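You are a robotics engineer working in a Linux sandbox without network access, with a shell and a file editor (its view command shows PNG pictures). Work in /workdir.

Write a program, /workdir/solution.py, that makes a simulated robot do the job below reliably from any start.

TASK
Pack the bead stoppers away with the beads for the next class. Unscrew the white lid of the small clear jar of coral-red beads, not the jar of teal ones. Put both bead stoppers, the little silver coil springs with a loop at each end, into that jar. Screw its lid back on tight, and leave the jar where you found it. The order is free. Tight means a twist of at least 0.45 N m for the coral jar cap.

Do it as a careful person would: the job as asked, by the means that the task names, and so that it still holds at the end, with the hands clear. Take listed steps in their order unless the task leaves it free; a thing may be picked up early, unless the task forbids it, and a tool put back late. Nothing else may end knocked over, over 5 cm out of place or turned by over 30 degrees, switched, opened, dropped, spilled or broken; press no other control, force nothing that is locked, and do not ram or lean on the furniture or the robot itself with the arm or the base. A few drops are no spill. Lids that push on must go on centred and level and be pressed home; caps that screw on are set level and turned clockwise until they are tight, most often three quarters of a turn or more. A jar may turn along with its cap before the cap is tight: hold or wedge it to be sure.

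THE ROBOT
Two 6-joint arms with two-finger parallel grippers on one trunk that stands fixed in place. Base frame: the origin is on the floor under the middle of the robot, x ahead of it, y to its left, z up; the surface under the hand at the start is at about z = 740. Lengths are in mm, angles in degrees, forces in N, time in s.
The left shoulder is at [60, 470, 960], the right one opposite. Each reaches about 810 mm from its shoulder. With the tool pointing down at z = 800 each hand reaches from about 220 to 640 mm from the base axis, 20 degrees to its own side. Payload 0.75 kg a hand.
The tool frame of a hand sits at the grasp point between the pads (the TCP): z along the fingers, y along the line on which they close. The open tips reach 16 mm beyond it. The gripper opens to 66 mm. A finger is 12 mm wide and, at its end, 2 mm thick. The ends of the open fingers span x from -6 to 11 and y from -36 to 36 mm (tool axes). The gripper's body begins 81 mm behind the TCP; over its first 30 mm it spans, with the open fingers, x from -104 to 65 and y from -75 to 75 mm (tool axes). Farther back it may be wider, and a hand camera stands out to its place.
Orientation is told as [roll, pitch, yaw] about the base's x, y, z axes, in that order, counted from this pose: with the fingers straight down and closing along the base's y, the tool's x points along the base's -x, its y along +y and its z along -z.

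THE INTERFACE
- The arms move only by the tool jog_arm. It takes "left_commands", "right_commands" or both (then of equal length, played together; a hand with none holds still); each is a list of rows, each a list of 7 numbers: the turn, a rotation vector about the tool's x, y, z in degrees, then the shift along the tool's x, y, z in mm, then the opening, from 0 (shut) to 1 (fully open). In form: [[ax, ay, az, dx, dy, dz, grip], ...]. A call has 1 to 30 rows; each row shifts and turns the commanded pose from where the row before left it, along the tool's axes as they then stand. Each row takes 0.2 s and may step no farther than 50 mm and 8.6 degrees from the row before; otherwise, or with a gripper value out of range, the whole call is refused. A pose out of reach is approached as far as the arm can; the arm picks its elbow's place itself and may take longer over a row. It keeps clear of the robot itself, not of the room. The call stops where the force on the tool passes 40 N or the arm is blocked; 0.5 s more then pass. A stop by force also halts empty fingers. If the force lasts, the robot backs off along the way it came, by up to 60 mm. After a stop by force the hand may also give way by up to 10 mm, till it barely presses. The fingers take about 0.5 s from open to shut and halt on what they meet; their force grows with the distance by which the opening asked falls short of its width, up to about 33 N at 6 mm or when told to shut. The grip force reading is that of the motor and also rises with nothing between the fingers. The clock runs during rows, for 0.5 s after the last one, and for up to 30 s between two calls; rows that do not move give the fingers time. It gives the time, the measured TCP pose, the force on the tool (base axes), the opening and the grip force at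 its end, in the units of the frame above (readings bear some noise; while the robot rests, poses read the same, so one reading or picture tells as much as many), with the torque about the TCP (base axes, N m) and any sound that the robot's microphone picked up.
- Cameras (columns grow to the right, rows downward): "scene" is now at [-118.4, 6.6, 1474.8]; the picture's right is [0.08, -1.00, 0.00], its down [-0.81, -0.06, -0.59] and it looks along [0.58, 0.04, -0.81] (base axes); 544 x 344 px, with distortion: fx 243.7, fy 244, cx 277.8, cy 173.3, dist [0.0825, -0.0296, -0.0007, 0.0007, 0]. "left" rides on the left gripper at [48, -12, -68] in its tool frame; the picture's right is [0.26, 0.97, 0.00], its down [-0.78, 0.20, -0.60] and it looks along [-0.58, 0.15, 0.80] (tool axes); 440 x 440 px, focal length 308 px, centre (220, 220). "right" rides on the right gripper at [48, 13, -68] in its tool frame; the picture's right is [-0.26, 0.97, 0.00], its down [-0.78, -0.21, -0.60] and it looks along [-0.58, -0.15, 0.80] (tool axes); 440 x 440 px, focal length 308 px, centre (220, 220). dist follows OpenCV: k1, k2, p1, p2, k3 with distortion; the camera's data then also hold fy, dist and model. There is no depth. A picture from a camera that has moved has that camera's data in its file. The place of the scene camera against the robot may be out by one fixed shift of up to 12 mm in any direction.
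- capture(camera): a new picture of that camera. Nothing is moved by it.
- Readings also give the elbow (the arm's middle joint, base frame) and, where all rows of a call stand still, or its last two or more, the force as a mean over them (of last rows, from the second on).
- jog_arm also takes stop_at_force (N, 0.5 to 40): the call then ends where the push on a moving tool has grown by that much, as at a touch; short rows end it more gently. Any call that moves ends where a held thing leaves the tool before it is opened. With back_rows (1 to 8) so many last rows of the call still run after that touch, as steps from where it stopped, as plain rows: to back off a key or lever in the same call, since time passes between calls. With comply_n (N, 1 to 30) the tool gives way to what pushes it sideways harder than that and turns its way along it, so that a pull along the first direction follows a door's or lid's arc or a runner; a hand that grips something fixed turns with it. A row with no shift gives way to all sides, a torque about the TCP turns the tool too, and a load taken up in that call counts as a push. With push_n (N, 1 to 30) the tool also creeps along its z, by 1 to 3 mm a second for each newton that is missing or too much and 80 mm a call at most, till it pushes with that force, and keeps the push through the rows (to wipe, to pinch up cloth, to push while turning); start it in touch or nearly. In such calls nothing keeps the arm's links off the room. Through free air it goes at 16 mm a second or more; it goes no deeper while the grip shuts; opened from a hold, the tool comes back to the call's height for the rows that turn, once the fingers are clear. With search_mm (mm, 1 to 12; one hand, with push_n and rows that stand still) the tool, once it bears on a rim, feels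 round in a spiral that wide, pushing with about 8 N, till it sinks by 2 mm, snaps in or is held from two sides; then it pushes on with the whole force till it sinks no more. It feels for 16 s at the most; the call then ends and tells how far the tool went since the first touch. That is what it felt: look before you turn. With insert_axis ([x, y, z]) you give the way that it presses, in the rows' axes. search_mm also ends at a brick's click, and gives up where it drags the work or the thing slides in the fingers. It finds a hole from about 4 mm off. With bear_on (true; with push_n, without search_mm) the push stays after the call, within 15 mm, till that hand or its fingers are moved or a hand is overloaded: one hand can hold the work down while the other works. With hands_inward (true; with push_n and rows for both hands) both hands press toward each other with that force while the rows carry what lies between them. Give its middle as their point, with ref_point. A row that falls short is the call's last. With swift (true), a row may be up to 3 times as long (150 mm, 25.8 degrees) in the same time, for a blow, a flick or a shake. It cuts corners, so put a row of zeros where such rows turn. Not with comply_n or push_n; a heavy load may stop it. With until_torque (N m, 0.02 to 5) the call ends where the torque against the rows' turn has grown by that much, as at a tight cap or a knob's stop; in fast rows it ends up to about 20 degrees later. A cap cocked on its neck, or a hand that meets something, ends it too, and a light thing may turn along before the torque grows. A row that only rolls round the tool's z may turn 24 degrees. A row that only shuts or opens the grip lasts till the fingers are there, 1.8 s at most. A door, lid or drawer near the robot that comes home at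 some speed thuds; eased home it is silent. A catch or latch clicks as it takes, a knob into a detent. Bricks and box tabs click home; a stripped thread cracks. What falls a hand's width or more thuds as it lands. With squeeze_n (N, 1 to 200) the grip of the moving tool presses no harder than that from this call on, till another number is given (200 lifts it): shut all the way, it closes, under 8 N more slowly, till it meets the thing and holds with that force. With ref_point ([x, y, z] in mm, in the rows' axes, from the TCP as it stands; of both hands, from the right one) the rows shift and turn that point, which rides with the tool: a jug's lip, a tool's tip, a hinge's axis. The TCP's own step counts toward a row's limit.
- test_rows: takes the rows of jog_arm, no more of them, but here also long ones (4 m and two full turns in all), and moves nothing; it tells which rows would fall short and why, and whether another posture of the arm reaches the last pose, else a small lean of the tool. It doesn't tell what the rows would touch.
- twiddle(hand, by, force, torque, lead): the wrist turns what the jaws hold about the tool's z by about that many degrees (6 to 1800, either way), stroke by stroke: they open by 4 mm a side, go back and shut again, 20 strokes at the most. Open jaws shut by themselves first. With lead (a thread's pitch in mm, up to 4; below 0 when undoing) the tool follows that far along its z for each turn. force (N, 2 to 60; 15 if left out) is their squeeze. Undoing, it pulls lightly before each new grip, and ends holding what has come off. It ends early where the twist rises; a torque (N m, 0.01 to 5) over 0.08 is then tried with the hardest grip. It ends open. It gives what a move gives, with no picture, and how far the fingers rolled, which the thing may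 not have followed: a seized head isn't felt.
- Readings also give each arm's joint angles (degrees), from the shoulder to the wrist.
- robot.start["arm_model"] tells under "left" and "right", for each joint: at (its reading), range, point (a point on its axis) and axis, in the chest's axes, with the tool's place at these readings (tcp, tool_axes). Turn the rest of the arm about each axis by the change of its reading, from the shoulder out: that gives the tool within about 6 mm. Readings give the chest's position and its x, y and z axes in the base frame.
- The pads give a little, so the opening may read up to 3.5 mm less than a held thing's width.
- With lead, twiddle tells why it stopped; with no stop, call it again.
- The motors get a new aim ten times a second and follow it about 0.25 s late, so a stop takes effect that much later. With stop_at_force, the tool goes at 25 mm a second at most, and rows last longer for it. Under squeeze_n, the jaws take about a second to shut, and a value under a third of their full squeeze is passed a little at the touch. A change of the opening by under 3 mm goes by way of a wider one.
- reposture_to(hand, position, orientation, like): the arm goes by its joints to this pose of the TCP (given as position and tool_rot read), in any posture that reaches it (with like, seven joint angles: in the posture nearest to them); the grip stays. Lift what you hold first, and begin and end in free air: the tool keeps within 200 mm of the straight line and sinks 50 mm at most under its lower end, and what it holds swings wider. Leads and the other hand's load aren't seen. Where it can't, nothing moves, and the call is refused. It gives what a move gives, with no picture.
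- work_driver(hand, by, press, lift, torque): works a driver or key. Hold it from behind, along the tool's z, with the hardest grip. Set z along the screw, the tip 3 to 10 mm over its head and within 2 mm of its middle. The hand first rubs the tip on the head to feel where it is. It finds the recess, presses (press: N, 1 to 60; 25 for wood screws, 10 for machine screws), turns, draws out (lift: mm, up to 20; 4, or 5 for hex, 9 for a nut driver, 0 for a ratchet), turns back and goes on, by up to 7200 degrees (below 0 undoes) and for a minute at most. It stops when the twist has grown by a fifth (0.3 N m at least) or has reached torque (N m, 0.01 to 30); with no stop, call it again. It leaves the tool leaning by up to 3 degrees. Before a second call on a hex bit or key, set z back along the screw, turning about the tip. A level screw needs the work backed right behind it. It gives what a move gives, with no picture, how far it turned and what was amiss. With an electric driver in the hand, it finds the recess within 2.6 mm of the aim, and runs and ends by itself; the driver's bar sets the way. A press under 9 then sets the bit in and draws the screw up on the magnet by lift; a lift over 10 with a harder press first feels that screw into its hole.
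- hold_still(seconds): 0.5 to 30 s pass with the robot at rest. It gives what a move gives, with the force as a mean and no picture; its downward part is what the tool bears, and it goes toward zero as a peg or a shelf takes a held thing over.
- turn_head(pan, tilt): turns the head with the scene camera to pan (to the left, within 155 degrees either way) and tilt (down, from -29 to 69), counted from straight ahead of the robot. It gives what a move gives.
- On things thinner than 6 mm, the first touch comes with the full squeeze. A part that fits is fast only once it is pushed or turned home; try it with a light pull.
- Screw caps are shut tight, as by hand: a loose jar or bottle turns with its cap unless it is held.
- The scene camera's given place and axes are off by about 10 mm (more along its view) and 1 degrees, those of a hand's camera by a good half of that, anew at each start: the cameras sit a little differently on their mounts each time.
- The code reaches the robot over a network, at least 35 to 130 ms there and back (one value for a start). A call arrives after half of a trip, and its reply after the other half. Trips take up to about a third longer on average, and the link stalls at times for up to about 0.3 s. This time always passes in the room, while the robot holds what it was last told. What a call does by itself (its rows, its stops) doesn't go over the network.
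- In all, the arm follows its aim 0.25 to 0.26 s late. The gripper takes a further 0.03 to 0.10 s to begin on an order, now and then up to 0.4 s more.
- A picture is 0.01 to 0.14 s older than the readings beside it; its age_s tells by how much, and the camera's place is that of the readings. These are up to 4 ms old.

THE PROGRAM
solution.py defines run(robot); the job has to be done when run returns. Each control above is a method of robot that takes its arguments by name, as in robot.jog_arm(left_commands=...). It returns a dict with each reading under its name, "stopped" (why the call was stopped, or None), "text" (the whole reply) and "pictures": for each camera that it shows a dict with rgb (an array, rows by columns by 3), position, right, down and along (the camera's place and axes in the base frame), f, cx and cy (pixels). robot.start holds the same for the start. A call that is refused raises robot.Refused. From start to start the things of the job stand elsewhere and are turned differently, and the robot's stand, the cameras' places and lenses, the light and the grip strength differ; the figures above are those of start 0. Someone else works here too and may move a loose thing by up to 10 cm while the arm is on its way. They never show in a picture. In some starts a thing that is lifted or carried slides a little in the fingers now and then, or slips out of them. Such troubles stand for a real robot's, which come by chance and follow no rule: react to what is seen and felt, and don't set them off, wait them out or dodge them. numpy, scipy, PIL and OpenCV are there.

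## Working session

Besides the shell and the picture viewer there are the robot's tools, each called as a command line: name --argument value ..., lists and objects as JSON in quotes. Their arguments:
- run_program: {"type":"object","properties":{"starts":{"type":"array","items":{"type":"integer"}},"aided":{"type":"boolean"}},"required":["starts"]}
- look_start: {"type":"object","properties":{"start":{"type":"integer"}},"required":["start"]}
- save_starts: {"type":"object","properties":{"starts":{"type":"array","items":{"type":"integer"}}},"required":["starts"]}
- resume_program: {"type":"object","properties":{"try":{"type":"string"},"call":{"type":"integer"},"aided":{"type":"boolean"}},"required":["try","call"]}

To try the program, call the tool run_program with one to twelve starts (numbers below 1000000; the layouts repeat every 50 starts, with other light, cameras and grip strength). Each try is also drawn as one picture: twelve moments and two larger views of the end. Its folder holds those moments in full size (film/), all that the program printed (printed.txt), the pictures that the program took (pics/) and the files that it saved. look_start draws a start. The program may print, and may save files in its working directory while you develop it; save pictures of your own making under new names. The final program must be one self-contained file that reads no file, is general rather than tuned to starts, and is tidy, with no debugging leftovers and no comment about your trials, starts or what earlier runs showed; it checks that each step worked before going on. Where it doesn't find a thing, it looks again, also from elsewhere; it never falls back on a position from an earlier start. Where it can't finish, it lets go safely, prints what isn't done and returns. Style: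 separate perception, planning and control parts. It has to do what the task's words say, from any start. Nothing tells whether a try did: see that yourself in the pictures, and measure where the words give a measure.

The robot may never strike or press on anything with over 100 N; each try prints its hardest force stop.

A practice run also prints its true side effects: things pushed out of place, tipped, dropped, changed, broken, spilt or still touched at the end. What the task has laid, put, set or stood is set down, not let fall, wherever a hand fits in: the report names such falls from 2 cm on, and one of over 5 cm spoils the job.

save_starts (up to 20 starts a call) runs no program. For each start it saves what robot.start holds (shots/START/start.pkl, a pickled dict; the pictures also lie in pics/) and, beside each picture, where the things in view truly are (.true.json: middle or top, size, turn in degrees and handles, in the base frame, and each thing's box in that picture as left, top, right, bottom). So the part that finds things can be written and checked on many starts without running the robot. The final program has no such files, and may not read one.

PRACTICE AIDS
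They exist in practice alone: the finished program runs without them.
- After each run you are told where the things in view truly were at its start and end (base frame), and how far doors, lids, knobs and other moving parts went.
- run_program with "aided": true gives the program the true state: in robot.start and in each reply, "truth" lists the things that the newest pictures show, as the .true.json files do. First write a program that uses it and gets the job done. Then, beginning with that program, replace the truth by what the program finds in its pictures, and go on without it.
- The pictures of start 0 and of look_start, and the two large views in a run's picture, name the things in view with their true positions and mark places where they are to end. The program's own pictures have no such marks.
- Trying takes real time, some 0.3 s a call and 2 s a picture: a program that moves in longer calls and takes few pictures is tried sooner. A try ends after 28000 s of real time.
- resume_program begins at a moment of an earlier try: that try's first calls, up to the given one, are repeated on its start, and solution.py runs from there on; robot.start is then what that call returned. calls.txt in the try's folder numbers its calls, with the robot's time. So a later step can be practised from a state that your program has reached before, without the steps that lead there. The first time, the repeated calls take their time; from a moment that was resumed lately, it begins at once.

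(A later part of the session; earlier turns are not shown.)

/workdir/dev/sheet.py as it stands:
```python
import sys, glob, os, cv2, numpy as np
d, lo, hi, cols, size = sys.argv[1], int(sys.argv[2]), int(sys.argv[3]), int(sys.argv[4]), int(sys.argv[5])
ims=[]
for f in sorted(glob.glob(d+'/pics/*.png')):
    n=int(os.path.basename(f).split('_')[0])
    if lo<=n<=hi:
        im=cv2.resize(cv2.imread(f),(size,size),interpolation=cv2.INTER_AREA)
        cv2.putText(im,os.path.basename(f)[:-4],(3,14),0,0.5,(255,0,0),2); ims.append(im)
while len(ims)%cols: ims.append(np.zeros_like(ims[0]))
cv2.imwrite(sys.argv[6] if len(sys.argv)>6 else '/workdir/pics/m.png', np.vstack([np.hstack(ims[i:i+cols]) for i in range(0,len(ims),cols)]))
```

run_program --starts '[40,41,42,43,44,45,46,47,48,49]' --aided false

```text
start 40: the program ran to its end; ended at 285 s after 168 calls; force stops 0; side effects: none; picture: runs/037_start40/film.png
truly, at the start (base frame, mm): coral bead jar middle [350.0, -150.0, 836.0], turned -90.0 degrees; spring bead stopper middle [359.0, 180.0, 745.0], turned -123.0 degrees; spring bead stopper middle [394.0, 49.0, 745.0], turned -171.0 degrees; coral jar cap middle [350.0, -150.0, 869.0], turned -90.0 degrees; acrylic block middle [350.0, -150.0, 770.0], turned -90.0 degrees; oval resin pendant middle [530.0, -170.0, 742.0], turned -90.0 degrees; round resin pendant middle [530.0, -110.0, 742.0], turned -90.0 degrees; silver band ring middle [500.0, 50.0, 742.0], turned -90.0 degrees; silver signet ring middle [500.0, 10.0, 744.0], turned -90.0 degrees; repair dish middle [540.0, 160.0, 752.0], turned -90.0 degrees; silver bangle middle [570.0, 30.0, 743.0], turned -90.0 degrees
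truly, at the end (base frame, mm): coral bead jar middle [349.0, -149.0, 836.0], turned -90.0 degrees; spring bead stopper middle [347.0, -154.0, 834.0], turned -63.0 degrees; spring bead stopper middle [355.0, -150.0, 839.0], turned 119.0 degrees; coral jar cap middle [349.0, -149.0, 869.0], turned -22.0 degrees; acrylic block middle [350.0, -150.0, 770.0], turned -90.0 degrees; oval resin pendant middle [530.0, -170.0, 742.0], turned -90.0 degrees; round resin pendant middle [530.0, -110.0, 742.0], turned -90.0 degrees; silver bangle middle [570.0, 30.0, 743.0], turned -90.0 degrees; repair dish middle [540.0, 160.0, 752.0], turned -90.0 degrees; hand mirror middle [585.0, -315.0, 746.0], turned 0.0 degrees; bead dish middle [515.0, 310.0, 757.0], turned -90.0 degrees
truly, parts that move: turntable key slides from 0 (shut) to 2 (open) mm: -0 at the start, -0 to -0 on the way, -0 at the end; cleaner start key slides from 0 (shut) to 2 (open) mm: -0 at the start, -0 to -0 on the way, -0 at the end; bead scale tare button slides from 0 (shut) to 2 (open) mm: -0 at the start, -0 to -0 on the way, -0 at the end; lamp timer key slides from 0 (shut) to 2 (open) mm: -0 at the start, -0 to -0 on the way, -0 at the end; lamp tray slides from 0 (shut) to 100 (open) mm: 0 at the start, 0 to 0 on the way, 0 at the end; turntable plate turns from 0 (shut) to 360 (open) degrees: -0 at the start, -0 to -0 on the way, -0 at the end; cleaner lid turns from 0 (shut) to 100 (open) degrees: -0 at the start, -0 to -0 on the way, -0 at the end; 10 dollar key slides from 0 (shut) to 2 (open) mm: -0 at the start, -0 to -0 on the way, -0 at the end
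Both stoppers are in the jar and its lid is tight.

start 41: the program ran to its end; ended at 279 s after 173 calls; force stops 0; side effects: none; picture: runs/037_start41/film.png
truly, at the start (base frame, mm): coral bead jar middle [450.0, -150.0, 836.0], turned -90.0 degrees; spring bead stopper middle [330.0, 30.0, 745.0], turned -178.0 degrees; spring bead stopper middle [498.0, 82.0, 745.0], turned -80.0 degrees; coral jar cap middle [450.0, -150.0, 869.0], turned -90.0 degrees; acrylic block middle [450.0, -150.0, 770.0], turned -90.0 degrees; silver band ring middle [600.0, 50.0, 742.0], turned -90.0 degrees; silver signet ring middle [600.0, 10.0, 744.0], turned -90.0 degrees
truly, at the end (base frame, mm): coral bead jar middle [446.0, -149.0, 836.0], turned -85.0 degrees; spring bead stopper middle [450.0, -151.0, 835.0], turned 124.0 degrees; spring bead stopper middle [436.0, -157.0, 836.0], turned -64.0 degrees; coral jar cap middle [446.0, -149.0, 869.0], turned -22.0 degrees; acrylic block middle [450.0, -150.0, 770.0], turned -90.0 degrees; oval resin pendant middle [630.0, -170.0, 742.0], turned -90.0 degrees; round resin pendant middle [630.0, -110.0, 742.0], turned -90.0 degrees; tool drawer middle [504.0, 92.0, 637.0], slid to 0.0 (shut 0.0, open 340.0); silver bangle middle [670.0, 30.0, 743.0], turned -90.0 degrees; repair dish middle [640.0, 160.0, 752.0], turned -90.0 degrees; hand mirror middle [685.0, -315.0, 746.0], turned 0.0 degrees; packing drawer middle [504.0, -437.0, 637.0], slid to 0.0 (shut 0.0, open 340.0)
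truly, parts that move: tool drawer slides from 0 (shut) to 340 (open) mm: 0 at the start, 0 to 0 on the way, 0 at the end; bead scale tare button slides from 0 (shut) to 2 (open) mm: -0 at the start, -0 to -0 on the way, -0 at the end; cleaner start key slides from 0 (shut) to 2 (open) mm: -0 at the start, -0 to -0 on the way, -0 at the end; packing drawer slides from 0 (shut) to 340 (open) mm: 0 at the start, 0 to 0 on the way, 0 at the end; lamp timer key slides from 0 (shut) to 2 (open) mm: -0 at the start, -0 to -0 on the way, -0 at the end; lamp tray slides from 0 (shut) to 100 (open) mm: 0 at the start, 0 to 0 on the way, 0 at the end; turntable key slides from 0 (shut) to 2 (open) mm: -0 at the start, -0 to -0 on the way, -0 at the end; turntable plate turns from 0 (shut) to 360 (open) degrees: -0 at the start, -0 to -0 on the way, -0 at the end
Both stoppers are in the jar and its lid is tight.

start 42: the program ran to its end; ended at 317 s after 179 calls; force stops 0; side effects: none; picture: runs/037_start42/film.png
truly, at the start (base frame, mm): coral bead jar middle [400.0, -200.0, 836.0], turned -90.0 degrees; spring bead stopper middle [387.0, 82.0, 745.0], turned 19.0 degrees; spring bead stopper middle [453.0, 89.0, 745.0], turned 131.0 degrees; coral jar cap middle [400.0, -200.0, 869.0], turned -90.0 degrees; acrylic block middle [400.0, -200.0, 770.0], turned -90.0 degrees; silver band ring middle [550.0, 0.0, 742.0], turned -90.0 degrees; silver signet ring middle [550.0, -40.0, 744.0], turned -90.0 degrees; repair dish middle [590.0, 110.0, 752.0], turned -90.0 degrees
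truly, at the end (base frame, mm): coral bead jar middle [402.0, -199.0, 836.0], turned -90.0 degrees; spring bead stopper middle [390.0, -208.0, 833.0], turned -67.0 degrees; spring bead stopper middle [406.0, -202.0, 835.0], turned 124.0 degrees; coral jar cap middle [402.0, -199.0, 869.0], turned -9.0 degrees; acrylic block middle [400.0, -200.0, 770.0], turned -90.0 degrees; oval resin pendant middle [580.0, -220.0, 742.0], turned -90.0 degrees; round resin pendant middle [580.0, -160.0, 742.0], turned -90.0 degrees; tool drawer middle [454.0, 42.0, 637.0], slid to 0.0 (shut 0.0, open 340.0); silver bangle middle [620.0, -20.0, 743.0], turned -90.0 degrees; repair dish middle [590.0, 110.0, 752.0], turned -90.0 degrees; hand mirror middle [635.0, -365.0, 746.0], turned 0.0 degrees; bead dish middle [565.0, 260.0, 757.0], turned -90.0 degrees; packing drawer middle [454.0, -487.0, 637.0], slid to 0.0 (shut 0.0, open 340.0)
truly, parts that move: tool drawer slides from 0 (shut) to 340 (open) mm: 0 at the start, 0 to 0 on the way, 0 at the end; cleaner start key slides from 0 (shut) to 2 (open) mm: -0 at the start, -0 to -0 on the way, -0 at the end; packing drawer slides from 0 (shut) to 340 (open) mm: 0 at the start, 0 to 0 on the way, 0 at the end; lamp timer key slides from 0 (shut) to 2 (open) mm: -0 at the start, -0 to -0 on the way, -0 at the end; lamp tray slides from 0 (shut) to 100 (open) mm: 0 at the start, 0 to 0 on the way, 0 at the end; bead scale tare button slides from 0 (shut) to 2 (open) mm: -0 at the start, -0 to -0 on the way, -0 at the end; turntable plate turns from 0 (shut) to 360 (open) degrees: -0 at the start, -0 to -0 on the way, -0 at the end; turntable key slides from 0 (shut) to 2 (open) mm: -0 at the start, -0 to -0 on the way, -0 at the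 end
Both stoppers are in the jar and its lid is tight.

start 43: the program ran to its end; ended at 315 s after 185 calls; force stops 1, the hardest at 40 N; side effects: none; picture: runs/037_start43/film.png
truly, at the start (base frame, mm): coral bead jar middle [350.0, -200.0, 836.0], turned -90.0 degrees; spring bead stopper middle [239.0, 15.0, 745.0], turned 23.0 degrees; spring bead stopper middle [396.0, 98.0, 745.0], turned 12.0 degrees; coral jar cap middle [350.0, -200.0, 869.0], turned -90.0 degrees; acrylic block middle [350.0, -200.0, 770.0], turned -90.0 degrees; silver band ring middle [500.0, 0.0, 742.0], turned -90.0 degrees; silver signet ring middle [500.0, -40.0, 744.0], turned -90.0 degrees; repair dish middle [540.0, 110.0, 752.0], turned -90.0 degrees; silver bangle middle [570.0, -20.0, 743.0], turned -90.0 degrees; round resin pendant middle [530.0, -160.0, 742.0], turned -90.0 degrees; bead dish middle [515.0, 260.0, 757.0], turned -90.0 degrees
truly, at the end (base frame, mm): coral bead jar middle [353.0, -201.0, 836.0], turned -91.0 degrees; spring bead stopper middle [367.0, -197.0, 837.0], turned 113.0 degrees; spring bead stopper middle [350.0, -205.0, 834.0], turned -65.0 degrees; coral jar cap middle [353.0, -201.0, 870.0], turned -22.0 degrees; acrylic block middle [350.0, -200.0, 770.0], turned -90.0 degrees; round resin pendant middle [530.0, -160.0, 742.0], turned -90.0 degrees; oval resin pendant middle [530.0, -220.0, 742.0], turned -90.0 degrees; silver bangle middle [570.0, -20.0, 743.0], turned -90.0 degrees; repair dish middle [540.0, 110.0, 752.0], turned -90.0 degrees; hand mirror middle [585.0, -365.0, 746.0], turned 0.0 degrees; bead dish middle [515.0, 260.0, 757.0], turned -90.0 degrees
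truly, parts that move: cleaner start key slides from 0 (shut) to 2 (open) mm: -0 at the start, -0 to -0 on the way, -0 at the end; lamp timer key slides from 0 (shut) to 2 (open) mm: -0 at the start, -0 to -0 on the way, -0 at the end; lamp tray slides from 0 (shut) to 100 (open) mm: 0 at the start, 0 to 0 on the way, 0 at the end; turntable key slides from 0 (shut) to 2 (open) mm: -0 at the start, -0 to -0 on the way, -0 at the end; turntable plate turns from 0 (shut) to 360 (open) degrees: -0 at the start, -0 to -0 on the way, -0 at the end; cleaner lid turns from 0 (shut) to 100 (open) degrees: -0 at the start, -0 to -0 on the way, -0 at the end; bead scale tare button slides from 0 (shut) to 2 (open) mm: -0 at the start, -0 to -0 on the way, -0 at the end
Both stoppers are in the jar and its lid is tight.

start 44: the program ran to its end; ended at 272 s after 167 calls; force stops 0; side effects: none; picture: runs/037_start44/film.png
truly, at the start (base frame, mm): coral bead jar middle [350.0, -100.0, 836.0], turned -90.0 degrees; spring bead stopper middle [356.0, 206.0, 745.0], turned 80.0 degrees; spring bead stopper middle [394.0, 118.0, 745.0], turned -44.0 degrees; coral jar cap middle [350.0, -100.0, 869.0], turned -90.0 degrees; acrylic block middle [350.0, -100.0, 770.0], turned -90.0 degrees; silver band ring middle [500.0, 100.0, 742.0], turned -90.0 degrees; silver signet ring middle [500.0, 60.0, 744.0], turned -90.0 degrees; oval resin pendant middle [530.0, -120.0, 742.0], turned -90.0 degrees; round resin pendant middle [530.0, -60.0, 742.0], turned -90.0 degrees; repair dish middle [540.0, 210.0, 752.0], turned -90.0 degrees; silver bangle middle [570.0, 80.0, 743.0], turned -90.0 degrees
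truly, at the end (base frame, mm): coral bead jar middle [351.0, -101.0, 836.0], turned -90.0 degrees; spring bead stopper middle [359.0, -99.0, 837.0], turned 109.0 degrees; spring bead stopper middle [348.0, -106.0, 834.0], turned -64.0 degrees; coral jar cap middle [351.0, -101.0, 869.0], turned -23.0 degrees; acrylic block middle [350.0, -100.0, 770.0], turned -90.0 degrees; oval resin pendant middle [530.0, -120.0, 742.0], turned -90.0 degrees; round resin pendant middle [530.0, -60.0, 742.0], turned -90.0 degrees; silver bangle middle [570.0, 80.0, 743.0], turned -90.0 degrees; repair dish middle [540.0, 210.0, 752.0], turned -90.0 degrees; hand mirror middle [585.0, -265.0, 746.0], turned 0.0 degrees; bead dish middle [515.0, 360.0, 757.0], turned -90.0 degrees
truly, parts that move: turntable key slides from 0 (shut) to 2 (open) mm: -0 at the start, -0 to -0 on the way, -0 at the end; 25 dollar key slides from 0 (shut) to 2 (open) mm: -0 at the start, -0 to -0 on the way, -0 at the end; 50 dollar key slides from 0 (shut) to 2 (open) mm: -0 at the start, -0 to -0 on the way, -0 at the end; bead scale tare button slides from 0 (shut) to 2 (open) mm: -0 at the start, -0 to -0 on the way, -0 at the end; 10 dollar key slides from 0 (shut) to 2 (open) mm: -0 at the start, -0 to -0 on the way, -0 at the end; lamp timer key slides from 0 (shut) to 2 (open) mm: -0 at the start, -0 to -0 on the way, -0 at the end; lamp tray slides from 0 (shut) to 100 (open) mm: 0 at the start, 0 to 0 on the way, 0 at the end; cleaner start key slides from 0 (shut) to 2 (open) mm: -0 at the start, -0 to -0 on the way, -0 at the end
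Both stoppers are in the jar and its lid is tight.

start 45: the program ran to its end; ended at 304 s after 180 calls; force stops 0; side effects: none; picture: runs/037_start45/film.png
truly, at the start (base frame, mm): coral bead jar middle [350.0, -150.0, 836.0], turned -90.0 degrees; spring bead stopper middle [317.0, 99.0, 745.0], turned -121.0 degrees; spring bead stopper middle [392.0, 146.0, 745.0], turned -178.0 degrees; coral jar cap middle [350.0, -150.0, 869.0], turned -90.0 degrees; acrylic block middle [350.0, -150.0, 770.0], turned -90.0 degrees; silver band ring middle [500.0, 50.0, 742.0], turned -90.0 degrees; silver signet ring middle [500.0, 10.0, 744.0], turned -90.0 degrees; oval resin pendant middle [530.0, -170.0, 742.0], turned -90.0 degrees; repair dish middle [540.0, 160.0, 752.0], turned -90.0 degrees; round resin pendant middle [530.0, -110.0, 742.0], turned -90.0 degrees; silver bangle middle [570.0, 30.0, 743.0], turned -90.0 degrees; bead dish middle [515.0, 310.0, 757.0], turned -90.0 degrees
truly, at the end (base frame, mm): coral bead jar middle [351.0, -150.0, 836.0], turned -90.0 degrees; spring bead stopper middle [341.0, -158.0, 834.0], turned -63.0 degrees; spring bead stopper middle [354.0, -152.0, 835.0], turned 117.0 degrees; coral jar cap middle [351.0, -150.0, 869.0], turned -25.0 degrees; acrylic block middle [350.0, -150.0, 770.0], turned -90.0 degrees; oval resin pendant middle [530.0, -170.0, 742.0], turned -90.0 degrees; round resin pendant middle [530.0, -110.0, 742.0], turned -90.0 degrees; silver bangle middle [570.0, 30.0, 743.0], turned -90.0 degrees; repair dish middle [540.0, 160.0, 752.0], turned -90.0 degrees; hand mirror middle [585.0, -315.0, 746.0], turned 0.0 degrees; bead dish middle [515.0, 310.0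, 757.0], turned -90.0 degrees
truly, parts that move: bead scale tare button slides from 0 (shut) to 2 (open) mm: -0 at the start, -0 to -0 on the way, -0 at the end; turntable key slides from 0 (shut) to 2 (open) mm: -0 at the start, -0 to -0 on the way, -0 at the end; 10 dollar key slides from 0 (shut) to 2 (open) mm: -0 at the start, -0 to -0 on the way, -0 at the end; cleaner start key slides from 0 (shut) to 2 (open) mm: -0 at the start, -0 to -0 on the way, -0 at the end; lamp timer key slides from 0 (shut) to 2 (open) mm: -0 at the start, -0 to -0 on the way, -0 at the end; lamp tray slides from 0 (shut) to 100 (open) mm: 0 at the start, 0 to 0 on the way, 0 at the end; 25 dollar key slides from 0 (shut) to 2 (open) mm: -0 at the start, -0 to -0 on the way, -0 at the end; 50 dollar key slides from 0 (shut) to 2 (open) mm: -0 at the start, -0 to -0 on the way, -0 at the end
Both stoppers are in the jar and its lid is tight.

start 46: the program ran to its end; ended at 283 s after 173 calls; force stops 0; side effects: none; picture: runs/037_start46/film.png
truly, at the start (base frame, mm): coral bead jar middle [400.0, -200.0, 836.0], turned -90.0 degrees; spring bead stopper middle [292.0, 20.0, 745.0], turned 165.0 degrees; spring bead stopper middle [417.0, 56.0, 745.0], turned -17.0 degrees; coral jar cap middle [400.0, -200.0, 869.0], turned -90.0 degrees; acrylic block middle [400.0, -200.0, 770.0], turned -90.0 degrees; silver band ring middle [550.0, 0.0, 742.0], turned -90.0 degrees; oval resin pendant middle [580.0, -220.0, 742.0], turned -90.0 degrees; silver signet ring middle [550.0, -40.0, 744.0], turned -90.0 degrees; repair dish middle [590.0, 110.0, 752.0], turned -90.0 degrees; round resin pendant middle [580.0, -160.0, 742.0], turned -90.0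 degrees
truly, at the end (base frame, mm): coral bead jar middle [399.0, -201.0, 836.0], turned -90.0 degrees; spring bead stopper middle [411.0, -199.0, 834.0], turned 118.0 degrees; spring bead stopper middle [397.0, -208.0, 839.0], turned -57.0 degrees; coral jar cap middle [399.0, -201.0, 869.0], turned -23.0 degrees; acrylic block middle [400.0, -200.0, 770.0], turned -90.0 degrees; oval resin pendant middle [580.0, -220.0, 742.0], turned -90.0 degrees; round resin pendant middle [580.0, -160.0, 742.0], turned -90.0 degrees; tool drawer middle [454.0, 42.0, 637.0], slid to 0.0 (shut 0.0, open 340.0); silver bangle middle [620.0, -20.0, 743.0], turned -90.0 degrees; repair dish middle [590.0, 110.0, 752.0], turned -90.0 degrees; hand mirror middle [635.0, -365.0, 746.0], turned 0.0 degrees; cleaner start key middle [714.0, 44.0, 783.0], slid to -0.0 (shut 0.0, open 2.0); bead dish middle [565.0, 260.0, 757.0], turned -90.0 degrees; packing drawer middle [454.0, -487.0, 637.0], slid to 0.0 (shut 0.0, open 340.0)
truly, parts that move: tool drawer slides from 0 (shut) to 340 (open) mm: 0 at the start, 0 to 0 on the way, 0 at the end; cleaner start key slides from 0 (shut) to 2 (open) mm: -0 at the start, -0 to -0 on the way, -0 at the end; packing drawer slides from 0 (shut) to 340 (open) mm: 0 at the start, 0 to 0 on the way, 0 at the end; lamp timer key slides from 0 (shut) to 2 (open) mm: -0 at the start, -0 to -0 on the way, -0 at the end; lamp tray slides from 0 (shut) to 100 (open) mm: 0 at the start, 0 to 0 on the way, 0 at the end; bead scale tare button slides from 0 (shut) to 2 (open) mm: -0 at the start, -0 to -0 on the way, -0 at the end; turntable key slides from 0 (shut) to 2 (open) mm: -0 at the start, -0 to -0 on the way, -0 at the end
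Both stoppers are in the jar and its lid is tight.

start 47: the program ran to its end; ended at 301 s after 187 calls; force stops 0; side effects: none; picture: runs/037_start47/film.png
truly, at the start (base frame, mm): coral bead jar middle [400.0, -200.0, 836.0], turned -90.0 degrees; spring bead stopper middle [416.0, -16.0, 745.0], turned -143.0 degrees; spring bead stopper middle [483.0, 74.0, 745.0], turned -82.0 degrees; coral jar cap middle [400.0, -200.0, 869.0], turned -90.0 degrees; acrylic block middle [400.0, -200.0, 770.0], turned -90.0 degrees; silver band ring middle [550.0, 0.0, 742.0], turned -90.0 degrees; silver signet ring middle [550.0, -40.0, 744.0], turned -90.0 degrees; repair dish middle [590.0, 110.0, 752.0], turned -90.0 degrees; tool drawer middle [454.0, 42.0, 637.0], slid to 0.0 (shut 0.0, open 340.0)
truly, at the end (base frame, mm): coral bead jar middle [400.0, -200.0, 836.0], turned -90.0 degrees; spring bead stopper middle [386.0, -199.0, 838.0], turned -133.0 degrees; spring bead stopper middle [405.0, -201.0, 836.0], turned -96.0 degrees; coral jar cap middle [400.0, -200.0, 869.0], turned -22.0 degrees; acrylic block middle [400.0, -200.0, 770.0], turned -90.0 degrees; round resin pendant middle [580.0, -160.0, 742.0], turned -90.0 degrees; oval resin pendant middle [580.0, -220.0, 742.0], turned -90.0 degrees; tool drawer middle [454.0, 42.0, 637.0], slid to 0.0 (shut 0.0, open 340.0); silver bangle middle [620.0, -20.0, 743.0], turned -90.0 degrees; repair dish middle [590.0, 110.0, 752.0], turned -90.0 degrees; hand mirror middle [635.0, -365.0, 746.0], turned 0.0 degrees; bead dish middle [565.0, 260.0, 757.0], turned -90.0 degrees; packing drawer middle [454.0, -487.0, 637.0], slid to 0.0 (shut 0.0, open 340.0)
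truly, parts that move: tool drawer slides from 0 (shut) to 340 (open) mm: 0 at the start, 0 to 0 on the way, 0 at the end; cleaner start key slides from 0 (shut) to 2 (open) mm: -0 at the start, -0 to -0 on the way, -0 at the end; packing drawer slides from 0 (shut) to 340 (open) mm: 0 at the start, 0 to 0 on the way, 0 at the end; lamp timer key slides from 0 (shut) to 2 (open) mm: -0 at the start, -0 to -0 on the way, -0 at the end; lamp tray slides from 0 (shut) to 100 (open) mm: 0 at the start, 0 to 0 on the way, 0 at the end; turntable key slides from 0 (shut) to 2 (open) mm: -0 at the start, -0 to -0 on the way, -0 at the end; bead scale tare button slides from 0 (shut) to 2 (open) mm: -0 at the start, -0 to -0 on the way, -0 at the end; 10 dollar key slides from 0 (shut) to 2 (open) mm: -0 at the start, -0 to -0 on the way, -0 at the end
Both stoppers are in the jar and its lid is tight.

start 48: the program ran to its end; ended at 280 s after 168 calls; force stops 0; side effects: none; picture: runs/037_start48/film.png
truly, at the start (base frame, mm): coral bead jar middle [400.0, -150.0, 836.0], turned -90.0 degrees; spring bead stopper middle [441.0, 157.0, 745.0], turned -99.0 degrees; spring bead stopper middle [493.0, 127.0, 745.0], turned 20.0 degrees; coral jar cap middle [400.0, -150.0, 869.0], turned -90.0 degrees; acrylic block middle [400.0, -150.0, 770.0], turned -90.0 degrees; silver band ring middle [550.0, 50.0, 742.0], turned -90.0 degrees; silver signet ring middle [550.0, 10.0, 744.0], turned -90.0 degrees; repair dish middle [590.0, 160.0, 752.0], turned -90.0 degrees
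truly, at the end (base frame, mm): coral bead jar middle [398.0, -152.0, 836.0], turned -86.0 degrees; spring bead stopper middle [401.0, -157.0, 837.0], turned 156.0 degrees; spring bead stopper middle [389.0, -147.0, 837.0], turned 121.0 degrees; coral jar cap middle [398.0, -152.0, 869.0], turned -24.0 degrees; acrylic block middle [400.0, -150.0, 770.0], turned -90.0 degrees; silver signet ring middle [550.0, 10.0, 744.0], turned -90.0 degrees; oval resin pendant middle [580.0, -170.0, 742.0], turned -90.0 degrees; round resin pendant middle [580.0, -110.0, 742.0], turned -90.0 degrees; tool drawer middle [454.0, 92.0, 637.0], slid to 0.0 (shut 0.0, open 340.0); silver bangle middle [620.0, 30.0, 743.0], turned -90.0 degrees; repair dish middle [590.0, 160.0, 752.0], turned -90.0 degrees; hand mirror middle [635.0, -315.0, 746.0], turned 0.0 degrees; packing drawer middle [454.0, -437.0, 637.0], slid to 0.0 (shut 0.0, open 340.0); bead dish middle [565.0, 310.0, 757.0], turned -90.0 degrees
truly, parts that move: tool drawer slides from 0 (shut) to 340 (open) mm: 0 at the start, 0 to 0 on the way, 0 at the end; cleaner start key slides from 0 (shut) to 2 (open) mm: -0 at the start, -0 to -0 on the way, -0 at the end; bead scale tare button slides from 0 (shut) to 2 (open) mm: -0 at the start, -0 to -0 on the way, -0 at the end; packing drawer slides from 0 (shut) to 340 (open) mm: 0 at the start, 0 to 0 on the way, 0 at the end; lamp timer key slides from 0 (shut) to 2 (open) mm: -0 at the start, -0 to -0 on the way, -0 at the end; lamp tray slides from 0 (shut) to 100 (open) mm: 0 at the start, 0 to 0 on the way, 0 at the end; turntable key slides from 0 (shut) to 2 (open) mm: -0 at the start, -0 to -0 on the way, -0 at the end
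Both stoppers are in the jar and its lid is tight.

start 49: the program ran to its end; ended at 281 s after 179 calls; force stops 0; side effects: none; picture: runs/037_start49/film.png
truly, at the start (base frame, mm): coral bead jar middle [400.0, -200.0, 836.0], turned -90.0 degrees; spring bead stopper middle [379.0, 29.0, 745.0], turned 143.0 degrees; spring bead stopper middle [489.0, -15.0, 745.0], turned 174.0 degrees; coral jar cap middle [400.0, -200.0, 869.0], turned -90.0 degrees; acrylic block middle [400.0, -200.0, 770.0], turned -90.0 degrees; oval resin pendant middle [580.0, -220.0, 742.0], turned -90.0 degrees; round resin pendant middle [580.0, -160.0, 742.0], turned -90.0 degrees; silver band ring middle [550.0, 0.0, 742.0], turned -90.0 degrees; silver signet ring middle [550.0, -40.0, 744.0], turned -90.0 degrees; repair dish middle [590.0, 110.0, 752.0], turned -90.0 degrees
truly, at the end (base frame, mm): coral bead jar middle [403.0, -199.0, 836.0], turned -90.0 degrees; spring bead stopper middle [407.0, -202.0, 852.0], turned 115.0 degrees; spring bead stopper middle [400.0, -195.0, 831.0], turned -38.0 degrees; coral jar cap middle [403.0, -199.0, 869.0], turned -21.0 degrees; acrylic block middle [400.0, -200.0, 770.0], turned -90.0 degrees; oval resin pendant middle [580.0, -220.0, 742.0], turned -90.0 degrees; round resin pendant middle [580.0, -160.0, 742.0], turned -90.0 degrees; tool drawer middle [454.0, 42.0, 637.0], slid to 0.0 (shut 0.0, open 340.0); silver bangle middle [620.0, -20.0, 743.0], turned -90.0 degrees; repair dish middle [590.0, 110.0, 752.0], turned -90.0 degrees; hand mirror middle [635.0, -365.0, 746.0], turned 0.0 degrees; bead dish middle [565.0, 260.0, 757.0], turned -90.0 degrees; packing drawer middle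 [454.0, -487.0, 637.0], slid to 0.0 (shut 0.0, open 340.0)
truly, parts that move: packing drawer slides from 0 (shut) to 340 (open) mm: 0 at the start, 0 to 0 on the way, 0 at the end; 10 dollar key slides from 0 (shut) to 2 (open) mm: -0 at the start, -0 to -0 on the way, -0 at the end; tool drawer slides from 0 (shut) to 340 (open) mm: 0 at the start, 0 to 0 on the way, 0 at the end; lamp timer key slides from 0 (shut) to 2 (open) mm: -0 at the start, -0 to -0 on the way, -0 at the end; lamp tray slides from 0 (shut) to 100 (open) mm: 0 at the start, 0 to 0 on the way, 0 at the end; cleaner start key slides from 0 (shut) to 2 (open) mm: -0 at the start, -0 to -0 on the way, -0 at the end; turntable key slides from 0 (shut) to 2 (open) mm: -0 at the start, -0 to -0 on the way, -0 at the end
Both stoppers are in the jar and its lid is tight.
```

```bash
cd /workdir; for d in runs/034_start* runs/037_start*; do echo "${d##*/} captures $(grep -c capture $d/calls.txt) repostures: $(grep reposture $d/calls.txt | awk '{printf "%s(%ds) ", $1, $2}')"; done; python3 dev/sheet.py runs/037_start43 60 230 7 215 pics/m1.png
```

```text
034_start121 captures 43 repostures: 1(0s) 2(1s) 84(155s) 117(212s) 
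034_start122 captures 43 repostures: 1(0s) 2(1s) 87(149s) 118(200s) 
034_start123 captures 97 repostures: 1(0s) 2(1s) 80(141s) 110(192s) 112(196s) 205(348s) 244(418s) 256(439s) 336(585s) 
034_start124 captures 43 repostures: 1(1s) 2(2s) 73(130s) 109(195s) 
034_start125 captures 39 repostures: 1(0s) 2(1s) 79(137s) 115(196s) 
034_start126 captures 90 repostures: 1(0s) 2(1s) 83(141s) 111(188s) 124(208s) 204(336s) 222(373s) 235(398s) 317(540s) 
034_start127 captures 44 repostures: 1(0s) 2(1s) 78(130s) 122(198s) 
034_start128 captures 41 repostures: 1(0s) 2(1s) 78(139s) 108(191s) 
034_start129 captures 41 repostures: 1(0s) 2(1s) 82(151s) 115(209s) 
034_start130 captures 45 repostures: 1(0s) 2(1s) 79(133s) 113(188s) 
034_start131 captures 47 repostures: 1(0s) 2(1s) 84(139s) 137(224s) 
034_start132 captures 40 repostures: 1(0s) 2(1s) 80(139s) 110(189s) 
037_start40 captures 42 repostures: 1(0s) 2(1s) 73(131s) 105(185s) 
037_start41 captures 40 repostures: 1(0s) 2(1s) 79(134s) 115(192s) 
037_start42 captures 45 repostures: 1(0s) 2(1s) 77(134s) 108(187s) 
037_start43 captures 44 repostures: 1(0s) 2(1s) 90(159s) 125(221s) 
037_start44 captures 42 repostures: 1(0s) 2(1s) 73(128s) 101(176s) 
037_start45 captures 40 repostures: 1(0s) 2(1s) 80(140s) 118(205s) 
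037_start46 captures 41 repostures: 1(0s) 2(1s) 77(128s) 111(185s) 
037_start47 captures 42 repostures: 1(0s) 2(1s) 81(134s) 123(203s) 
037_start48 captures 43 repostures: 1(0s) 2(1s) 81(140s) 110(192s) 
037_start49 captures 40 repostures: 1(0s) 2(1s) 88(142s) 121(194s) 
```

View /workdir/pics/m1.png

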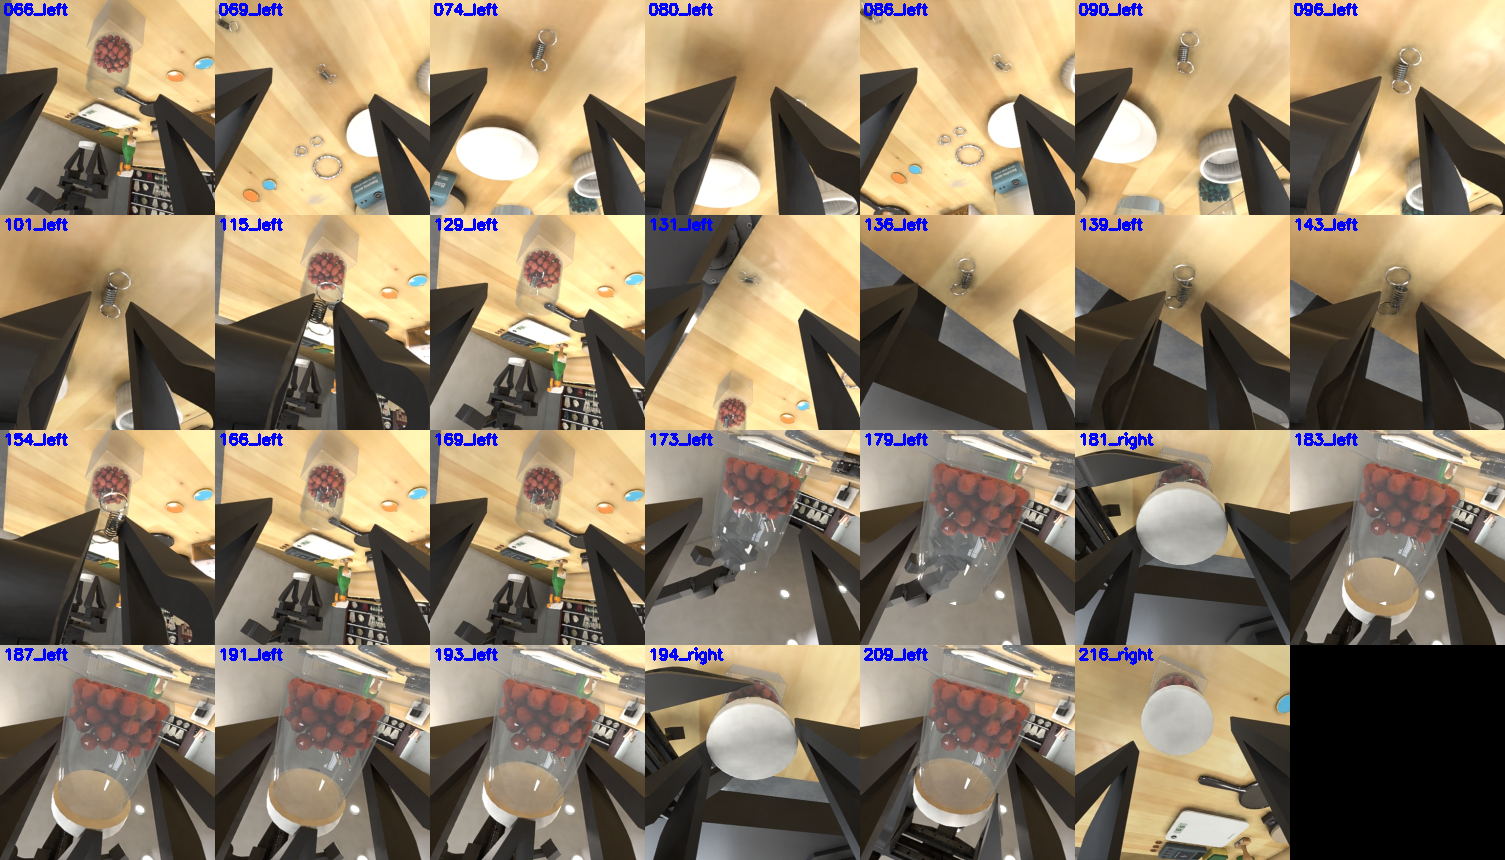

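View /workdir/runs/037_start43/film.png

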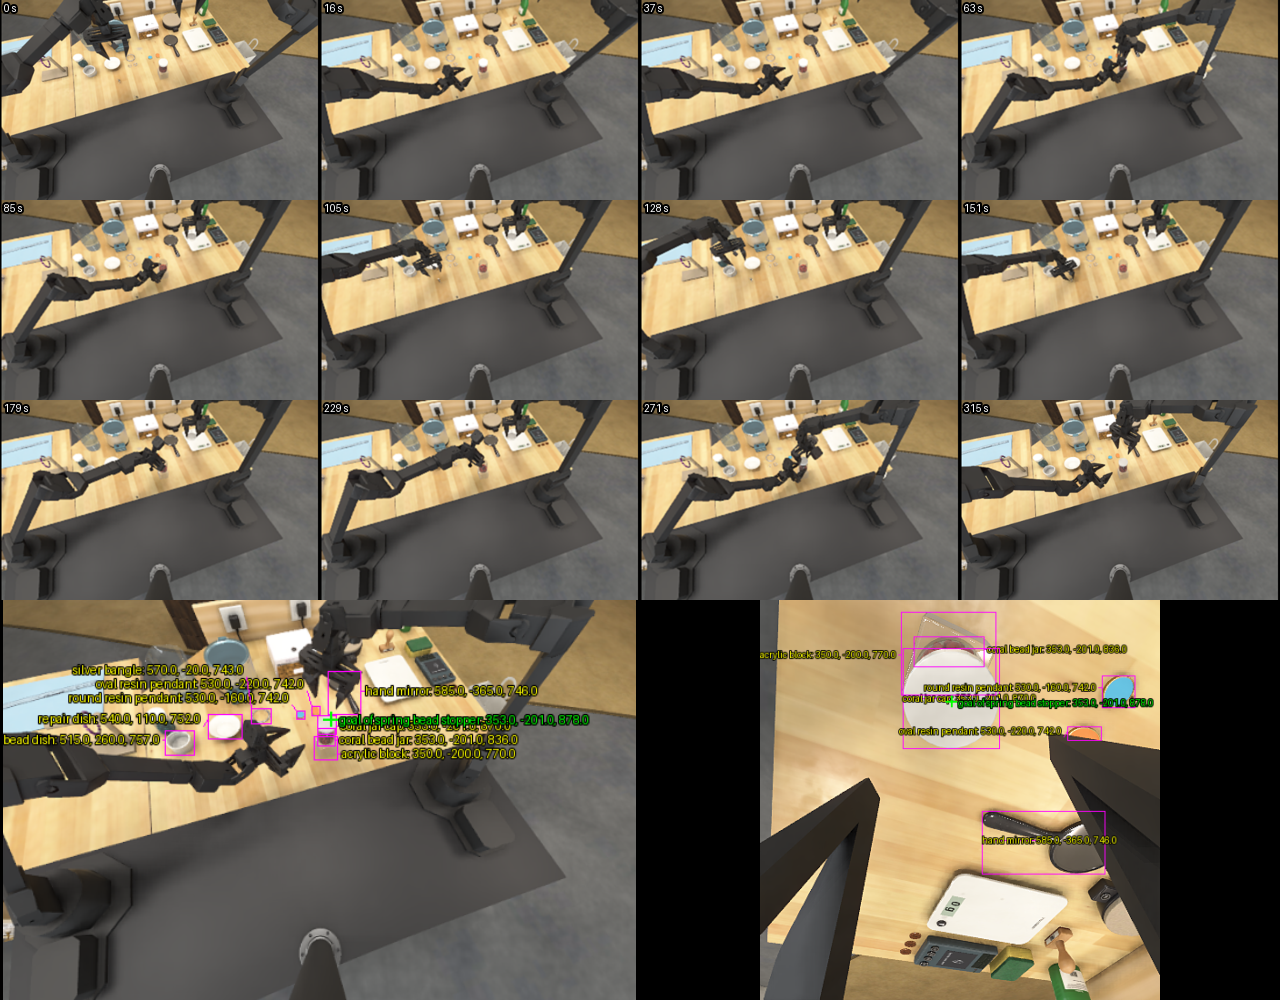

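```bash
cd /workdir; for d in runs/037_start*; do echo "${d##*/} $(grep capture $d/calls.txt | tail -3 | awk '{printf "%s ", $1}') last pics $(ls $d/pics | grep png | tail -3 | tr '\n' ' ')"; done; sed -n '78,185p' runs/037_start43/calls.txt | sed 's/ s / /; s/jog_arm/j/' | tr '\n' ';'
cat > dev/probe_break.py <<'E'
def run(robot):
    r = robot.hold_still(seconds=0.5)
    print("openings", r["left_opening"], r["right_opening"], "twist at rest", r["right_ft_torque"][2])
    out = []
    for _ in range(34):
        r = robot.jog_arm(right_commands=[[0, 0, -0.7, 0, 0, 0, 0]])
        out.append(r["right_ft_torque"][2])
    r = robot.jog_arm(right_commands=[[0, 0, -3, 0, 0, 0, 0]] * 15)
    free = [robot.jog_arm(right_commands=[[0, 0, -0.7, 0, 0, 0, 0]])["right_ft_torque"][2] for _ in range(5)]
    print("peak", min(out), "free", free, "all", out)
E
cp dev/probe_break.py solution.py
```

```text
037_start40 146 159 165  last pics 176_right.png 191_left.png 197_right.png 
037_start41 152 165 171  last pics 183_right.png 197_left.png 204_right.png 
037_start42 160 171 177  last pics 192_right.png 204_left.png 210_right.png 
037_start43 163 177 183  last pics 194_right.png 209_left.png 216_right.png 
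037_start44 140 159 165  last pics 169_right.png 190_left.png 196_right.png 
037_start45 160 172 178  last pics 192_right.png 205_left.png 212_right.png 
037_start46 153 165 171  last pics 182_right.png 195_left.png 202_right.png 
037_start47 163 179 185  last pics 194_right.png 212_left.png 218_right.png 
037_start48 144 160 166  last pics 174_right.png 192_left.png 198_right.png 
037_start49 153 171 177  last pics 183_right.png 202_left.png 209_right.png 
78 140.7 j;79 142.1 j;80 143.6 j;81 143.7 capture;82 146.4 j;83 147.9 j;84 149.3 j;85 151.2 j;86 152.9 j;87 154.2 j;88 156.2 j;89 158.7 j;90 159.6 reposture_to;91 164.1 j;92 165.6 j;93 165.7 capture;94 167.8 j;95 169.5 j;96 171.2 j;97 172.6 j;98 174.1 j;99 176.2 j;100 177.6 j;101 178.9 j;102 181.2 j;103 182.6 j;104 184.8 j;105 184.9 capture;106 188.1 j;107 188.2 capture;108 194.2 j;109 196.4 j;110 197.9 j;111 198.1 capture;112 200.7 j;113 202.6 j;114 202.7 capture;115 205.8 j;116 207.2 j;117 207.3 capture;118 210.1 j;119 212.0 j;120 213.6 j;121 214.5 j;122 215.6 j;123 217.6 j;124 220.1 j;125 221.0 reposture_to;126 225.4 j;127 225.6 capture;128 227.8 j;129 229.4 j;130 231.2 j;131 233.3 j;132 234.8 j;133 235.8 j;134 238.1 j;135 239.5 j;136 241.7 j;137 241.9 capture;138 243.4 j;139 244.9 j;140 245.0 capture;141 250.0 j;142 251.8 j;143 253.5 j;144 253.6 capture;145 255.7 j;146 257.2 j;147 258.6 j;148 259.9 j;149 260.1 capture;150 263.2 j;151 263.3 capture;152 265.5 j;153 265.7 capture;154 269.1 j;155 270.6 j;156 270.8 capture;157 273.2 j;158 274.7 j;159 276.2 j;160 276.3 capture;161 280.1 j;162 280.2 capture;163 280.6 capture;164 287.3 j;165 291.8 j;166 292.6 j;167 293.5 j;168 294.4 j;169 295.2 j;170 296.1 j;171 296.9 j;172 297.8 j;173 298.6 j;174 299.5 j;175 300.4 j;176 301.2 j;177 301.4 capture;178 302.8 j;179 304.8 j;180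 306.1 j;181 308.6 j;182 310.7 j;183 310.8 capture;184 312.3 j;185 315.2 j;
```

resume_program --try "037_start43" --call 177

```text
start 43: the program ran to its end; ended at 340 s after 41 calls; force stops 1, the hardest at 40 N; side effects: jar coral is still touched; jar coral/cap is still touched; picture: runs/038_start43/film.png
truly, at the start (base frame, mm): coral bead jar middle [350.0, -200.0, 836.0], turned -90.0 degrees; spring bead stopper middle [239.0, 15.0, 745.0], turned 23.0 degrees; spring bead stopper middle [396.0, 98.0, 745.0], turned 12.0 degrees; coral jar cap middle [350.0, -200.0, 869.0], turned -90.0 degrees; acrylic block middle [350.0, -200.0, 770.0], turned -90.0 degrees; silver band ring middle [500.0, 0.0, 742.0], turned -90.0 degrees; silver signet ring middle [500.0, -40.0, 744.0], turned -90.0 degrees; repair dish middle [540.0, 110.0, 752.0], turned -90.0 degrees; silver bangle middle [570.0, -20.0, 743.0], turned -90.0 degrees; round resin pendant middle [530.0, -160.0, 742.0], turned -90.0 degrees; bead dish middle [515.0, 260.0, 757.0], turned -90.0 degrees
truly, at the end (base frame, mm): coral bead jar middle [352.0, -201.0, 836.0], turned -91.0 degrees; spring bead stopper middle [367.0, -198.0, 838.0], turned 113.0 degrees; spring bead stopper middle [349.0, -206.0, 834.0], turned -67.0 degrees; coral jar cap middle [352.0, -202.0, 871.0], turned 47.0 degrees; acrylic block middle [350.0, -200.0, 770.0], turned -90.0 degrees; oval resin pendant middle [530.0, -220.0, 742.0], turned -90.0 degrees; round resin pendant middle [530.0, -160.0, 742.0], turned -90.0 degrees; silver bangle middle [570.0, -20.0, 743.0], turned -90.0 degrees; hand mirror middle [585.0, -365.0, 746.0], turned 0.0 degrees; repair dish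 middle [540.0, 110.0, 752.0], turned -90.0 degrees; cleaner start key middle [664.0, 44.0, 783.0], slid to -0.0 (shut 0.0, open 2.0); lamp tray middle [765.0, -210.0, 759.0], slid to 0.0 (shut 0.0, open 100.0); bead scale middle [585.0, -560.0, 749.0], turned -90.0 degrees
truly, parts that move: cleaner start key slides from 0 (shut) to 2 (open) mm: -0 at the start, -0 to -0 on the way, -0 at the end; lamp timer key slides from 0 (shut) to 2 (open) mm: -0 at the start, -0 to -0 on the way, -0 at the end; lamp tray slides from 0 (shut) to 100 (open) mm: 0 at the start, 0 to 0 on the way, 0 at the end; bead scale tare button slides from 0 (shut) to 2 (open) mm: -0 at the start, -0 to -0 on the way, -0 at the end; turntable key slides from 0 (shut) to 2 (open) mm: -0 at the start, -0 to -0 on the way, -0 at the end; 10 dollar key slides from 0 (shut) to 2 (open) mm: -0 at the start, -0 to -0 on the way, -0 at the end; 25 dollar key slides from 0 (shut) to 2 (open) mm: -0 at the start, -0 to -0 on the way, -0 at the end
openings 52.2 59.0 twist at rest 0.7
peak -0.6 free [-0.05, -0.04, -0.17, -0.13, -0.07] all [0.44, 0.36, 0.19, 0.03, -0.06, -0.17, -0.46, -0.59, -0.53, -0.46, -0.47, -0.6, -0.56, -0.53, -0.49, -0.31, -0.42, -0.36, -0.39, -0.17, -0.17, -0.11, -0.09, -0.04, -0.05, -0.01, -0.08, -0.08, -0.05, -0.03, -0.03, 0.01, -0.08, -0.03]
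```

resume_program --try "037_start49" --call 171

```text
start 49: the program ran to its end; ended at 300 s after 41 calls; force stops 0; side effects: jar coral is still touched; jar coral/cap is still touched; picture: runs/039_start49/film.png
truly, at the start (base frame, mm): coral bead jar middle [400.0, -200.0, 836.0], turned -90.0 degrees; spring bead stopper middle [379.0, 29.0, 745.0], turned 143.0 degrees; spring bead stopper middle [489.0, -15.0, 745.0], turned 174.0 degrees; coral jar cap middle [400.0, -200.0, 869.0], turned -90.0 degrees; acrylic block middle [400.0, -200.0, 770.0], turned -90.0 degrees; oval resin pendant middle [580.0, -220.0, 742.0], turned -90.0 degrees; round resin pendant middle [580.0, -160.0, 742.0], turned -90.0 degrees; silver band ring middle [550.0, 0.0, 742.0], turned -90.0 degrees; silver signet ring middle [550.0, -40.0, 744.0], turned -90.0 degrees; repair dish middle [590.0, 110.0, 752.0], turned -90.0 degrees
truly, at the end (base frame, mm): coral bead jar middle [403.0, -199.0, 837.0], turned -90.0 degrees; spring bead stopper middle [407.0, -203.0, 853.0], turned 114.0 degrees; spring bead stopper middle [400.0, -195.0, 832.0], turned -37.0 degrees; coral jar cap middle [403.0, -200.0, 871.0], turned 48.0 degrees; acrylic block middle [400.0, -200.0, 770.0], turned -90.0 degrees; oval resin pendant middle [580.0, -220.0, 742.0], turned -90.0 degrees; round resin pendant middle [580.0, -160.0, 742.0], turned -90.0 degrees; silver bangle middle [620.0, -20.0, 743.0], turned -90.0 degrees; tool drawer middle [454.0, 42.0, 637.0], slid to 0.0 (shut 0.0, open 340.0); hand mirror middle [635.0, -365.0, 746.0], turned 0.0 degrees; packing drawer middle [454.0, -487.0, 637.0], slid to 0.0 (shut 0.0, open 340.0); repair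 dish middle [590.0, 110.0, 752.0], turned -90.0 degrees; lamp tray middle [815.0, -210.0, 759.0], slid to 0.0 (shut 0.0, open 100.0); bead scale middle [635.0, -560.0, 749.0], turned -90.0 degrees
truly, parts that move: packing drawer slides from 0 (shut) to 340 (open) mm: 0 at the start, 0 to 0 on the way, 0 at the end; 10 dollar key slides from 0 (shut) to 2 (open) mm: -0 at the start, -0 to -0 on the way, -0 at the end; tool drawer slides from 0 (shut) to 340 (open) mm: 0 at the start, 0 to 0 on the way, 0 at the end; cleaner start key slides from 0 (shut) to 2 (open) mm: -0 at the start, -0 to -0 on the way, -0 at the end; lamp timer key slides from 0 (shut) to 2 (open) mm: -0 at the start, -0 to -0 on the way, -0 at the end; turntable key slides from 0 (shut) to 2 (open) mm: -0 at the start, -0 to -0 on the way, -0 at the end; lamp tray slides from 0 (shut) to 100 (open) mm: 0 at the start, 0 to 0 on the way, 0 at the end
openings 52.0 56.0 twist at rest 0.69
peak -0.7 free [-0.06, -0.08, -0.13, -0.07, -0.07] all [0.62, 0.43, 0.27, 0.16, -0.13, -0.33, -0.32, -0.63, -0.66, -0.57, -0.7, -0.64, -0.61, -0.58, -0.44, -0.56, -0.44, -0.45, -0.3, -0.41, -0.23, -0.25, -0.2, -0.19, -0.15, -0.13, -0.12, -0.12, -0.15, -0.05, -0.04, -0.11, -0.14, -0.11]
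```

resume_program --try "037_start42" --call 171

```text
start 42: the program ran to its end; ended at 341 s after 41 calls; force stops 0; side effects: jar coral is still touched; jar coral/cap is still touched; picture: runs/040_start42/film.png
truly, at the start (base frame, mm): coral bead jar middle [400.0, -200.0, 836.0], turned -90.0 degrees; spring bead stopper middle [387.0, 82.0, 745.0], turned 19.0 degrees; spring bead stopper middle [453.0, 89.0, 745.0], turned 131.0 degrees; coral jar cap middle [400.0, -200.0, 869.0], turned -90.0 degrees; acrylic block middle [400.0, -200.0, 770.0], turned -90.0 degrees; silver band ring middle [550.0, 0.0, 742.0], turned -90.0 degrees; silver signet ring middle [550.0, -40.0, 744.0], turned -90.0 degrees; repair dish middle [590.0, 110.0, 752.0], turned -90.0 degrees
truly, at the end (base frame, mm): coral bead jar middle [402.0, -200.0, 836.0], turned -89.0 degrees; spring bead stopper middle [389.0, -209.0, 834.0], turned -66.0 degrees; spring bead stopper middle [405.0, -202.0, 836.0], turned 125.0 degrees; coral jar cap middle [402.0, -200.0, 871.0], turned 61.0 degrees; acrylic block middle [400.0, -200.0, 770.0], turned -90.0 degrees; oval resin pendant middle [580.0, -220.0, 742.0], turned -90.0 degrees; round resin pendant middle [580.0, -160.0, 742.0], turned -90.0 degrees; silver bangle middle [620.0, -20.0, 743.0], turned -90.0 degrees; tool drawer middle [454.0, 42.0, 637.0], slid to 0.0 (shut 0.0, open 340.0); hand mirror middle [635.0, -365.0, 746.0], turned 0.0 degrees; packing drawer middle [454.0, -487.0, 637.0], slid to 0.0 (shut 0.0, open 340.0); repair dish middle [590.0, 110.0, 752.0], turned -90.0 degrees; cleaner start key middle [714.0, 44.0, 783.0], slid to -0.0 (shut 0.0, open 2.0); lamp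 tray middle [815.0, -210.0, 759.0], slid to 0.0 (shut 0.0, open 100.0); bead scale middle [635.0, -560.0, 749.0], turned -90.0 degrees
truly, parts that move: tool drawer slides from 0 (shut) to 340 (open) mm: 0 at the start, 0 to 0 on the way, 0 at the end; cleaner start key slides from 0 (shut) to 2 (open) mm: -0 at the start, -0 to -0 on the way, -0 at the end; packing drawer slides from 0 (shut) to 340 (open) mm: 0 at the start, 0 to 0 on the way, 0 at the end; lamp timer key slides from 0 (shut) to 2 (open) mm: -0 at the start, -0 to -0 on the way, -0 at the end; 10 dollar key slides from 0 (shut) to 2 (open) mm: -0 at the start, -0 to -0 on the way, -0 at the end; turntable key slides from 0 (shut) to 2 (open) mm: -0 at the start, -0 to -0 on the way, -0 at the end; lamp tray slides from 0 (shut) to 100 (open) mm: 0 at the start, 0 to 0 on the way, 0 at the end
openings 51.9 56.6 twist at rest 0.69
peak -0.6 free [-0.04, -0.17, -0.04, -0.04, -0.01] all [0.5, 0.39, 0.15, 0.02, -0.06, -0.34, -0.48, -0.54, -0.56, -0.55, -0.48, -0.6, -0.56, -0.38, -0.54, -0.33, -0.42, -0.31, -0.24, -0.36, -0.18, -0.19, -0.15, -0.13, -0.11, -0.19, -0.1, -0.04, -0.08, -0.07, -0.07, -0.03, -0.09, -0.11]
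```

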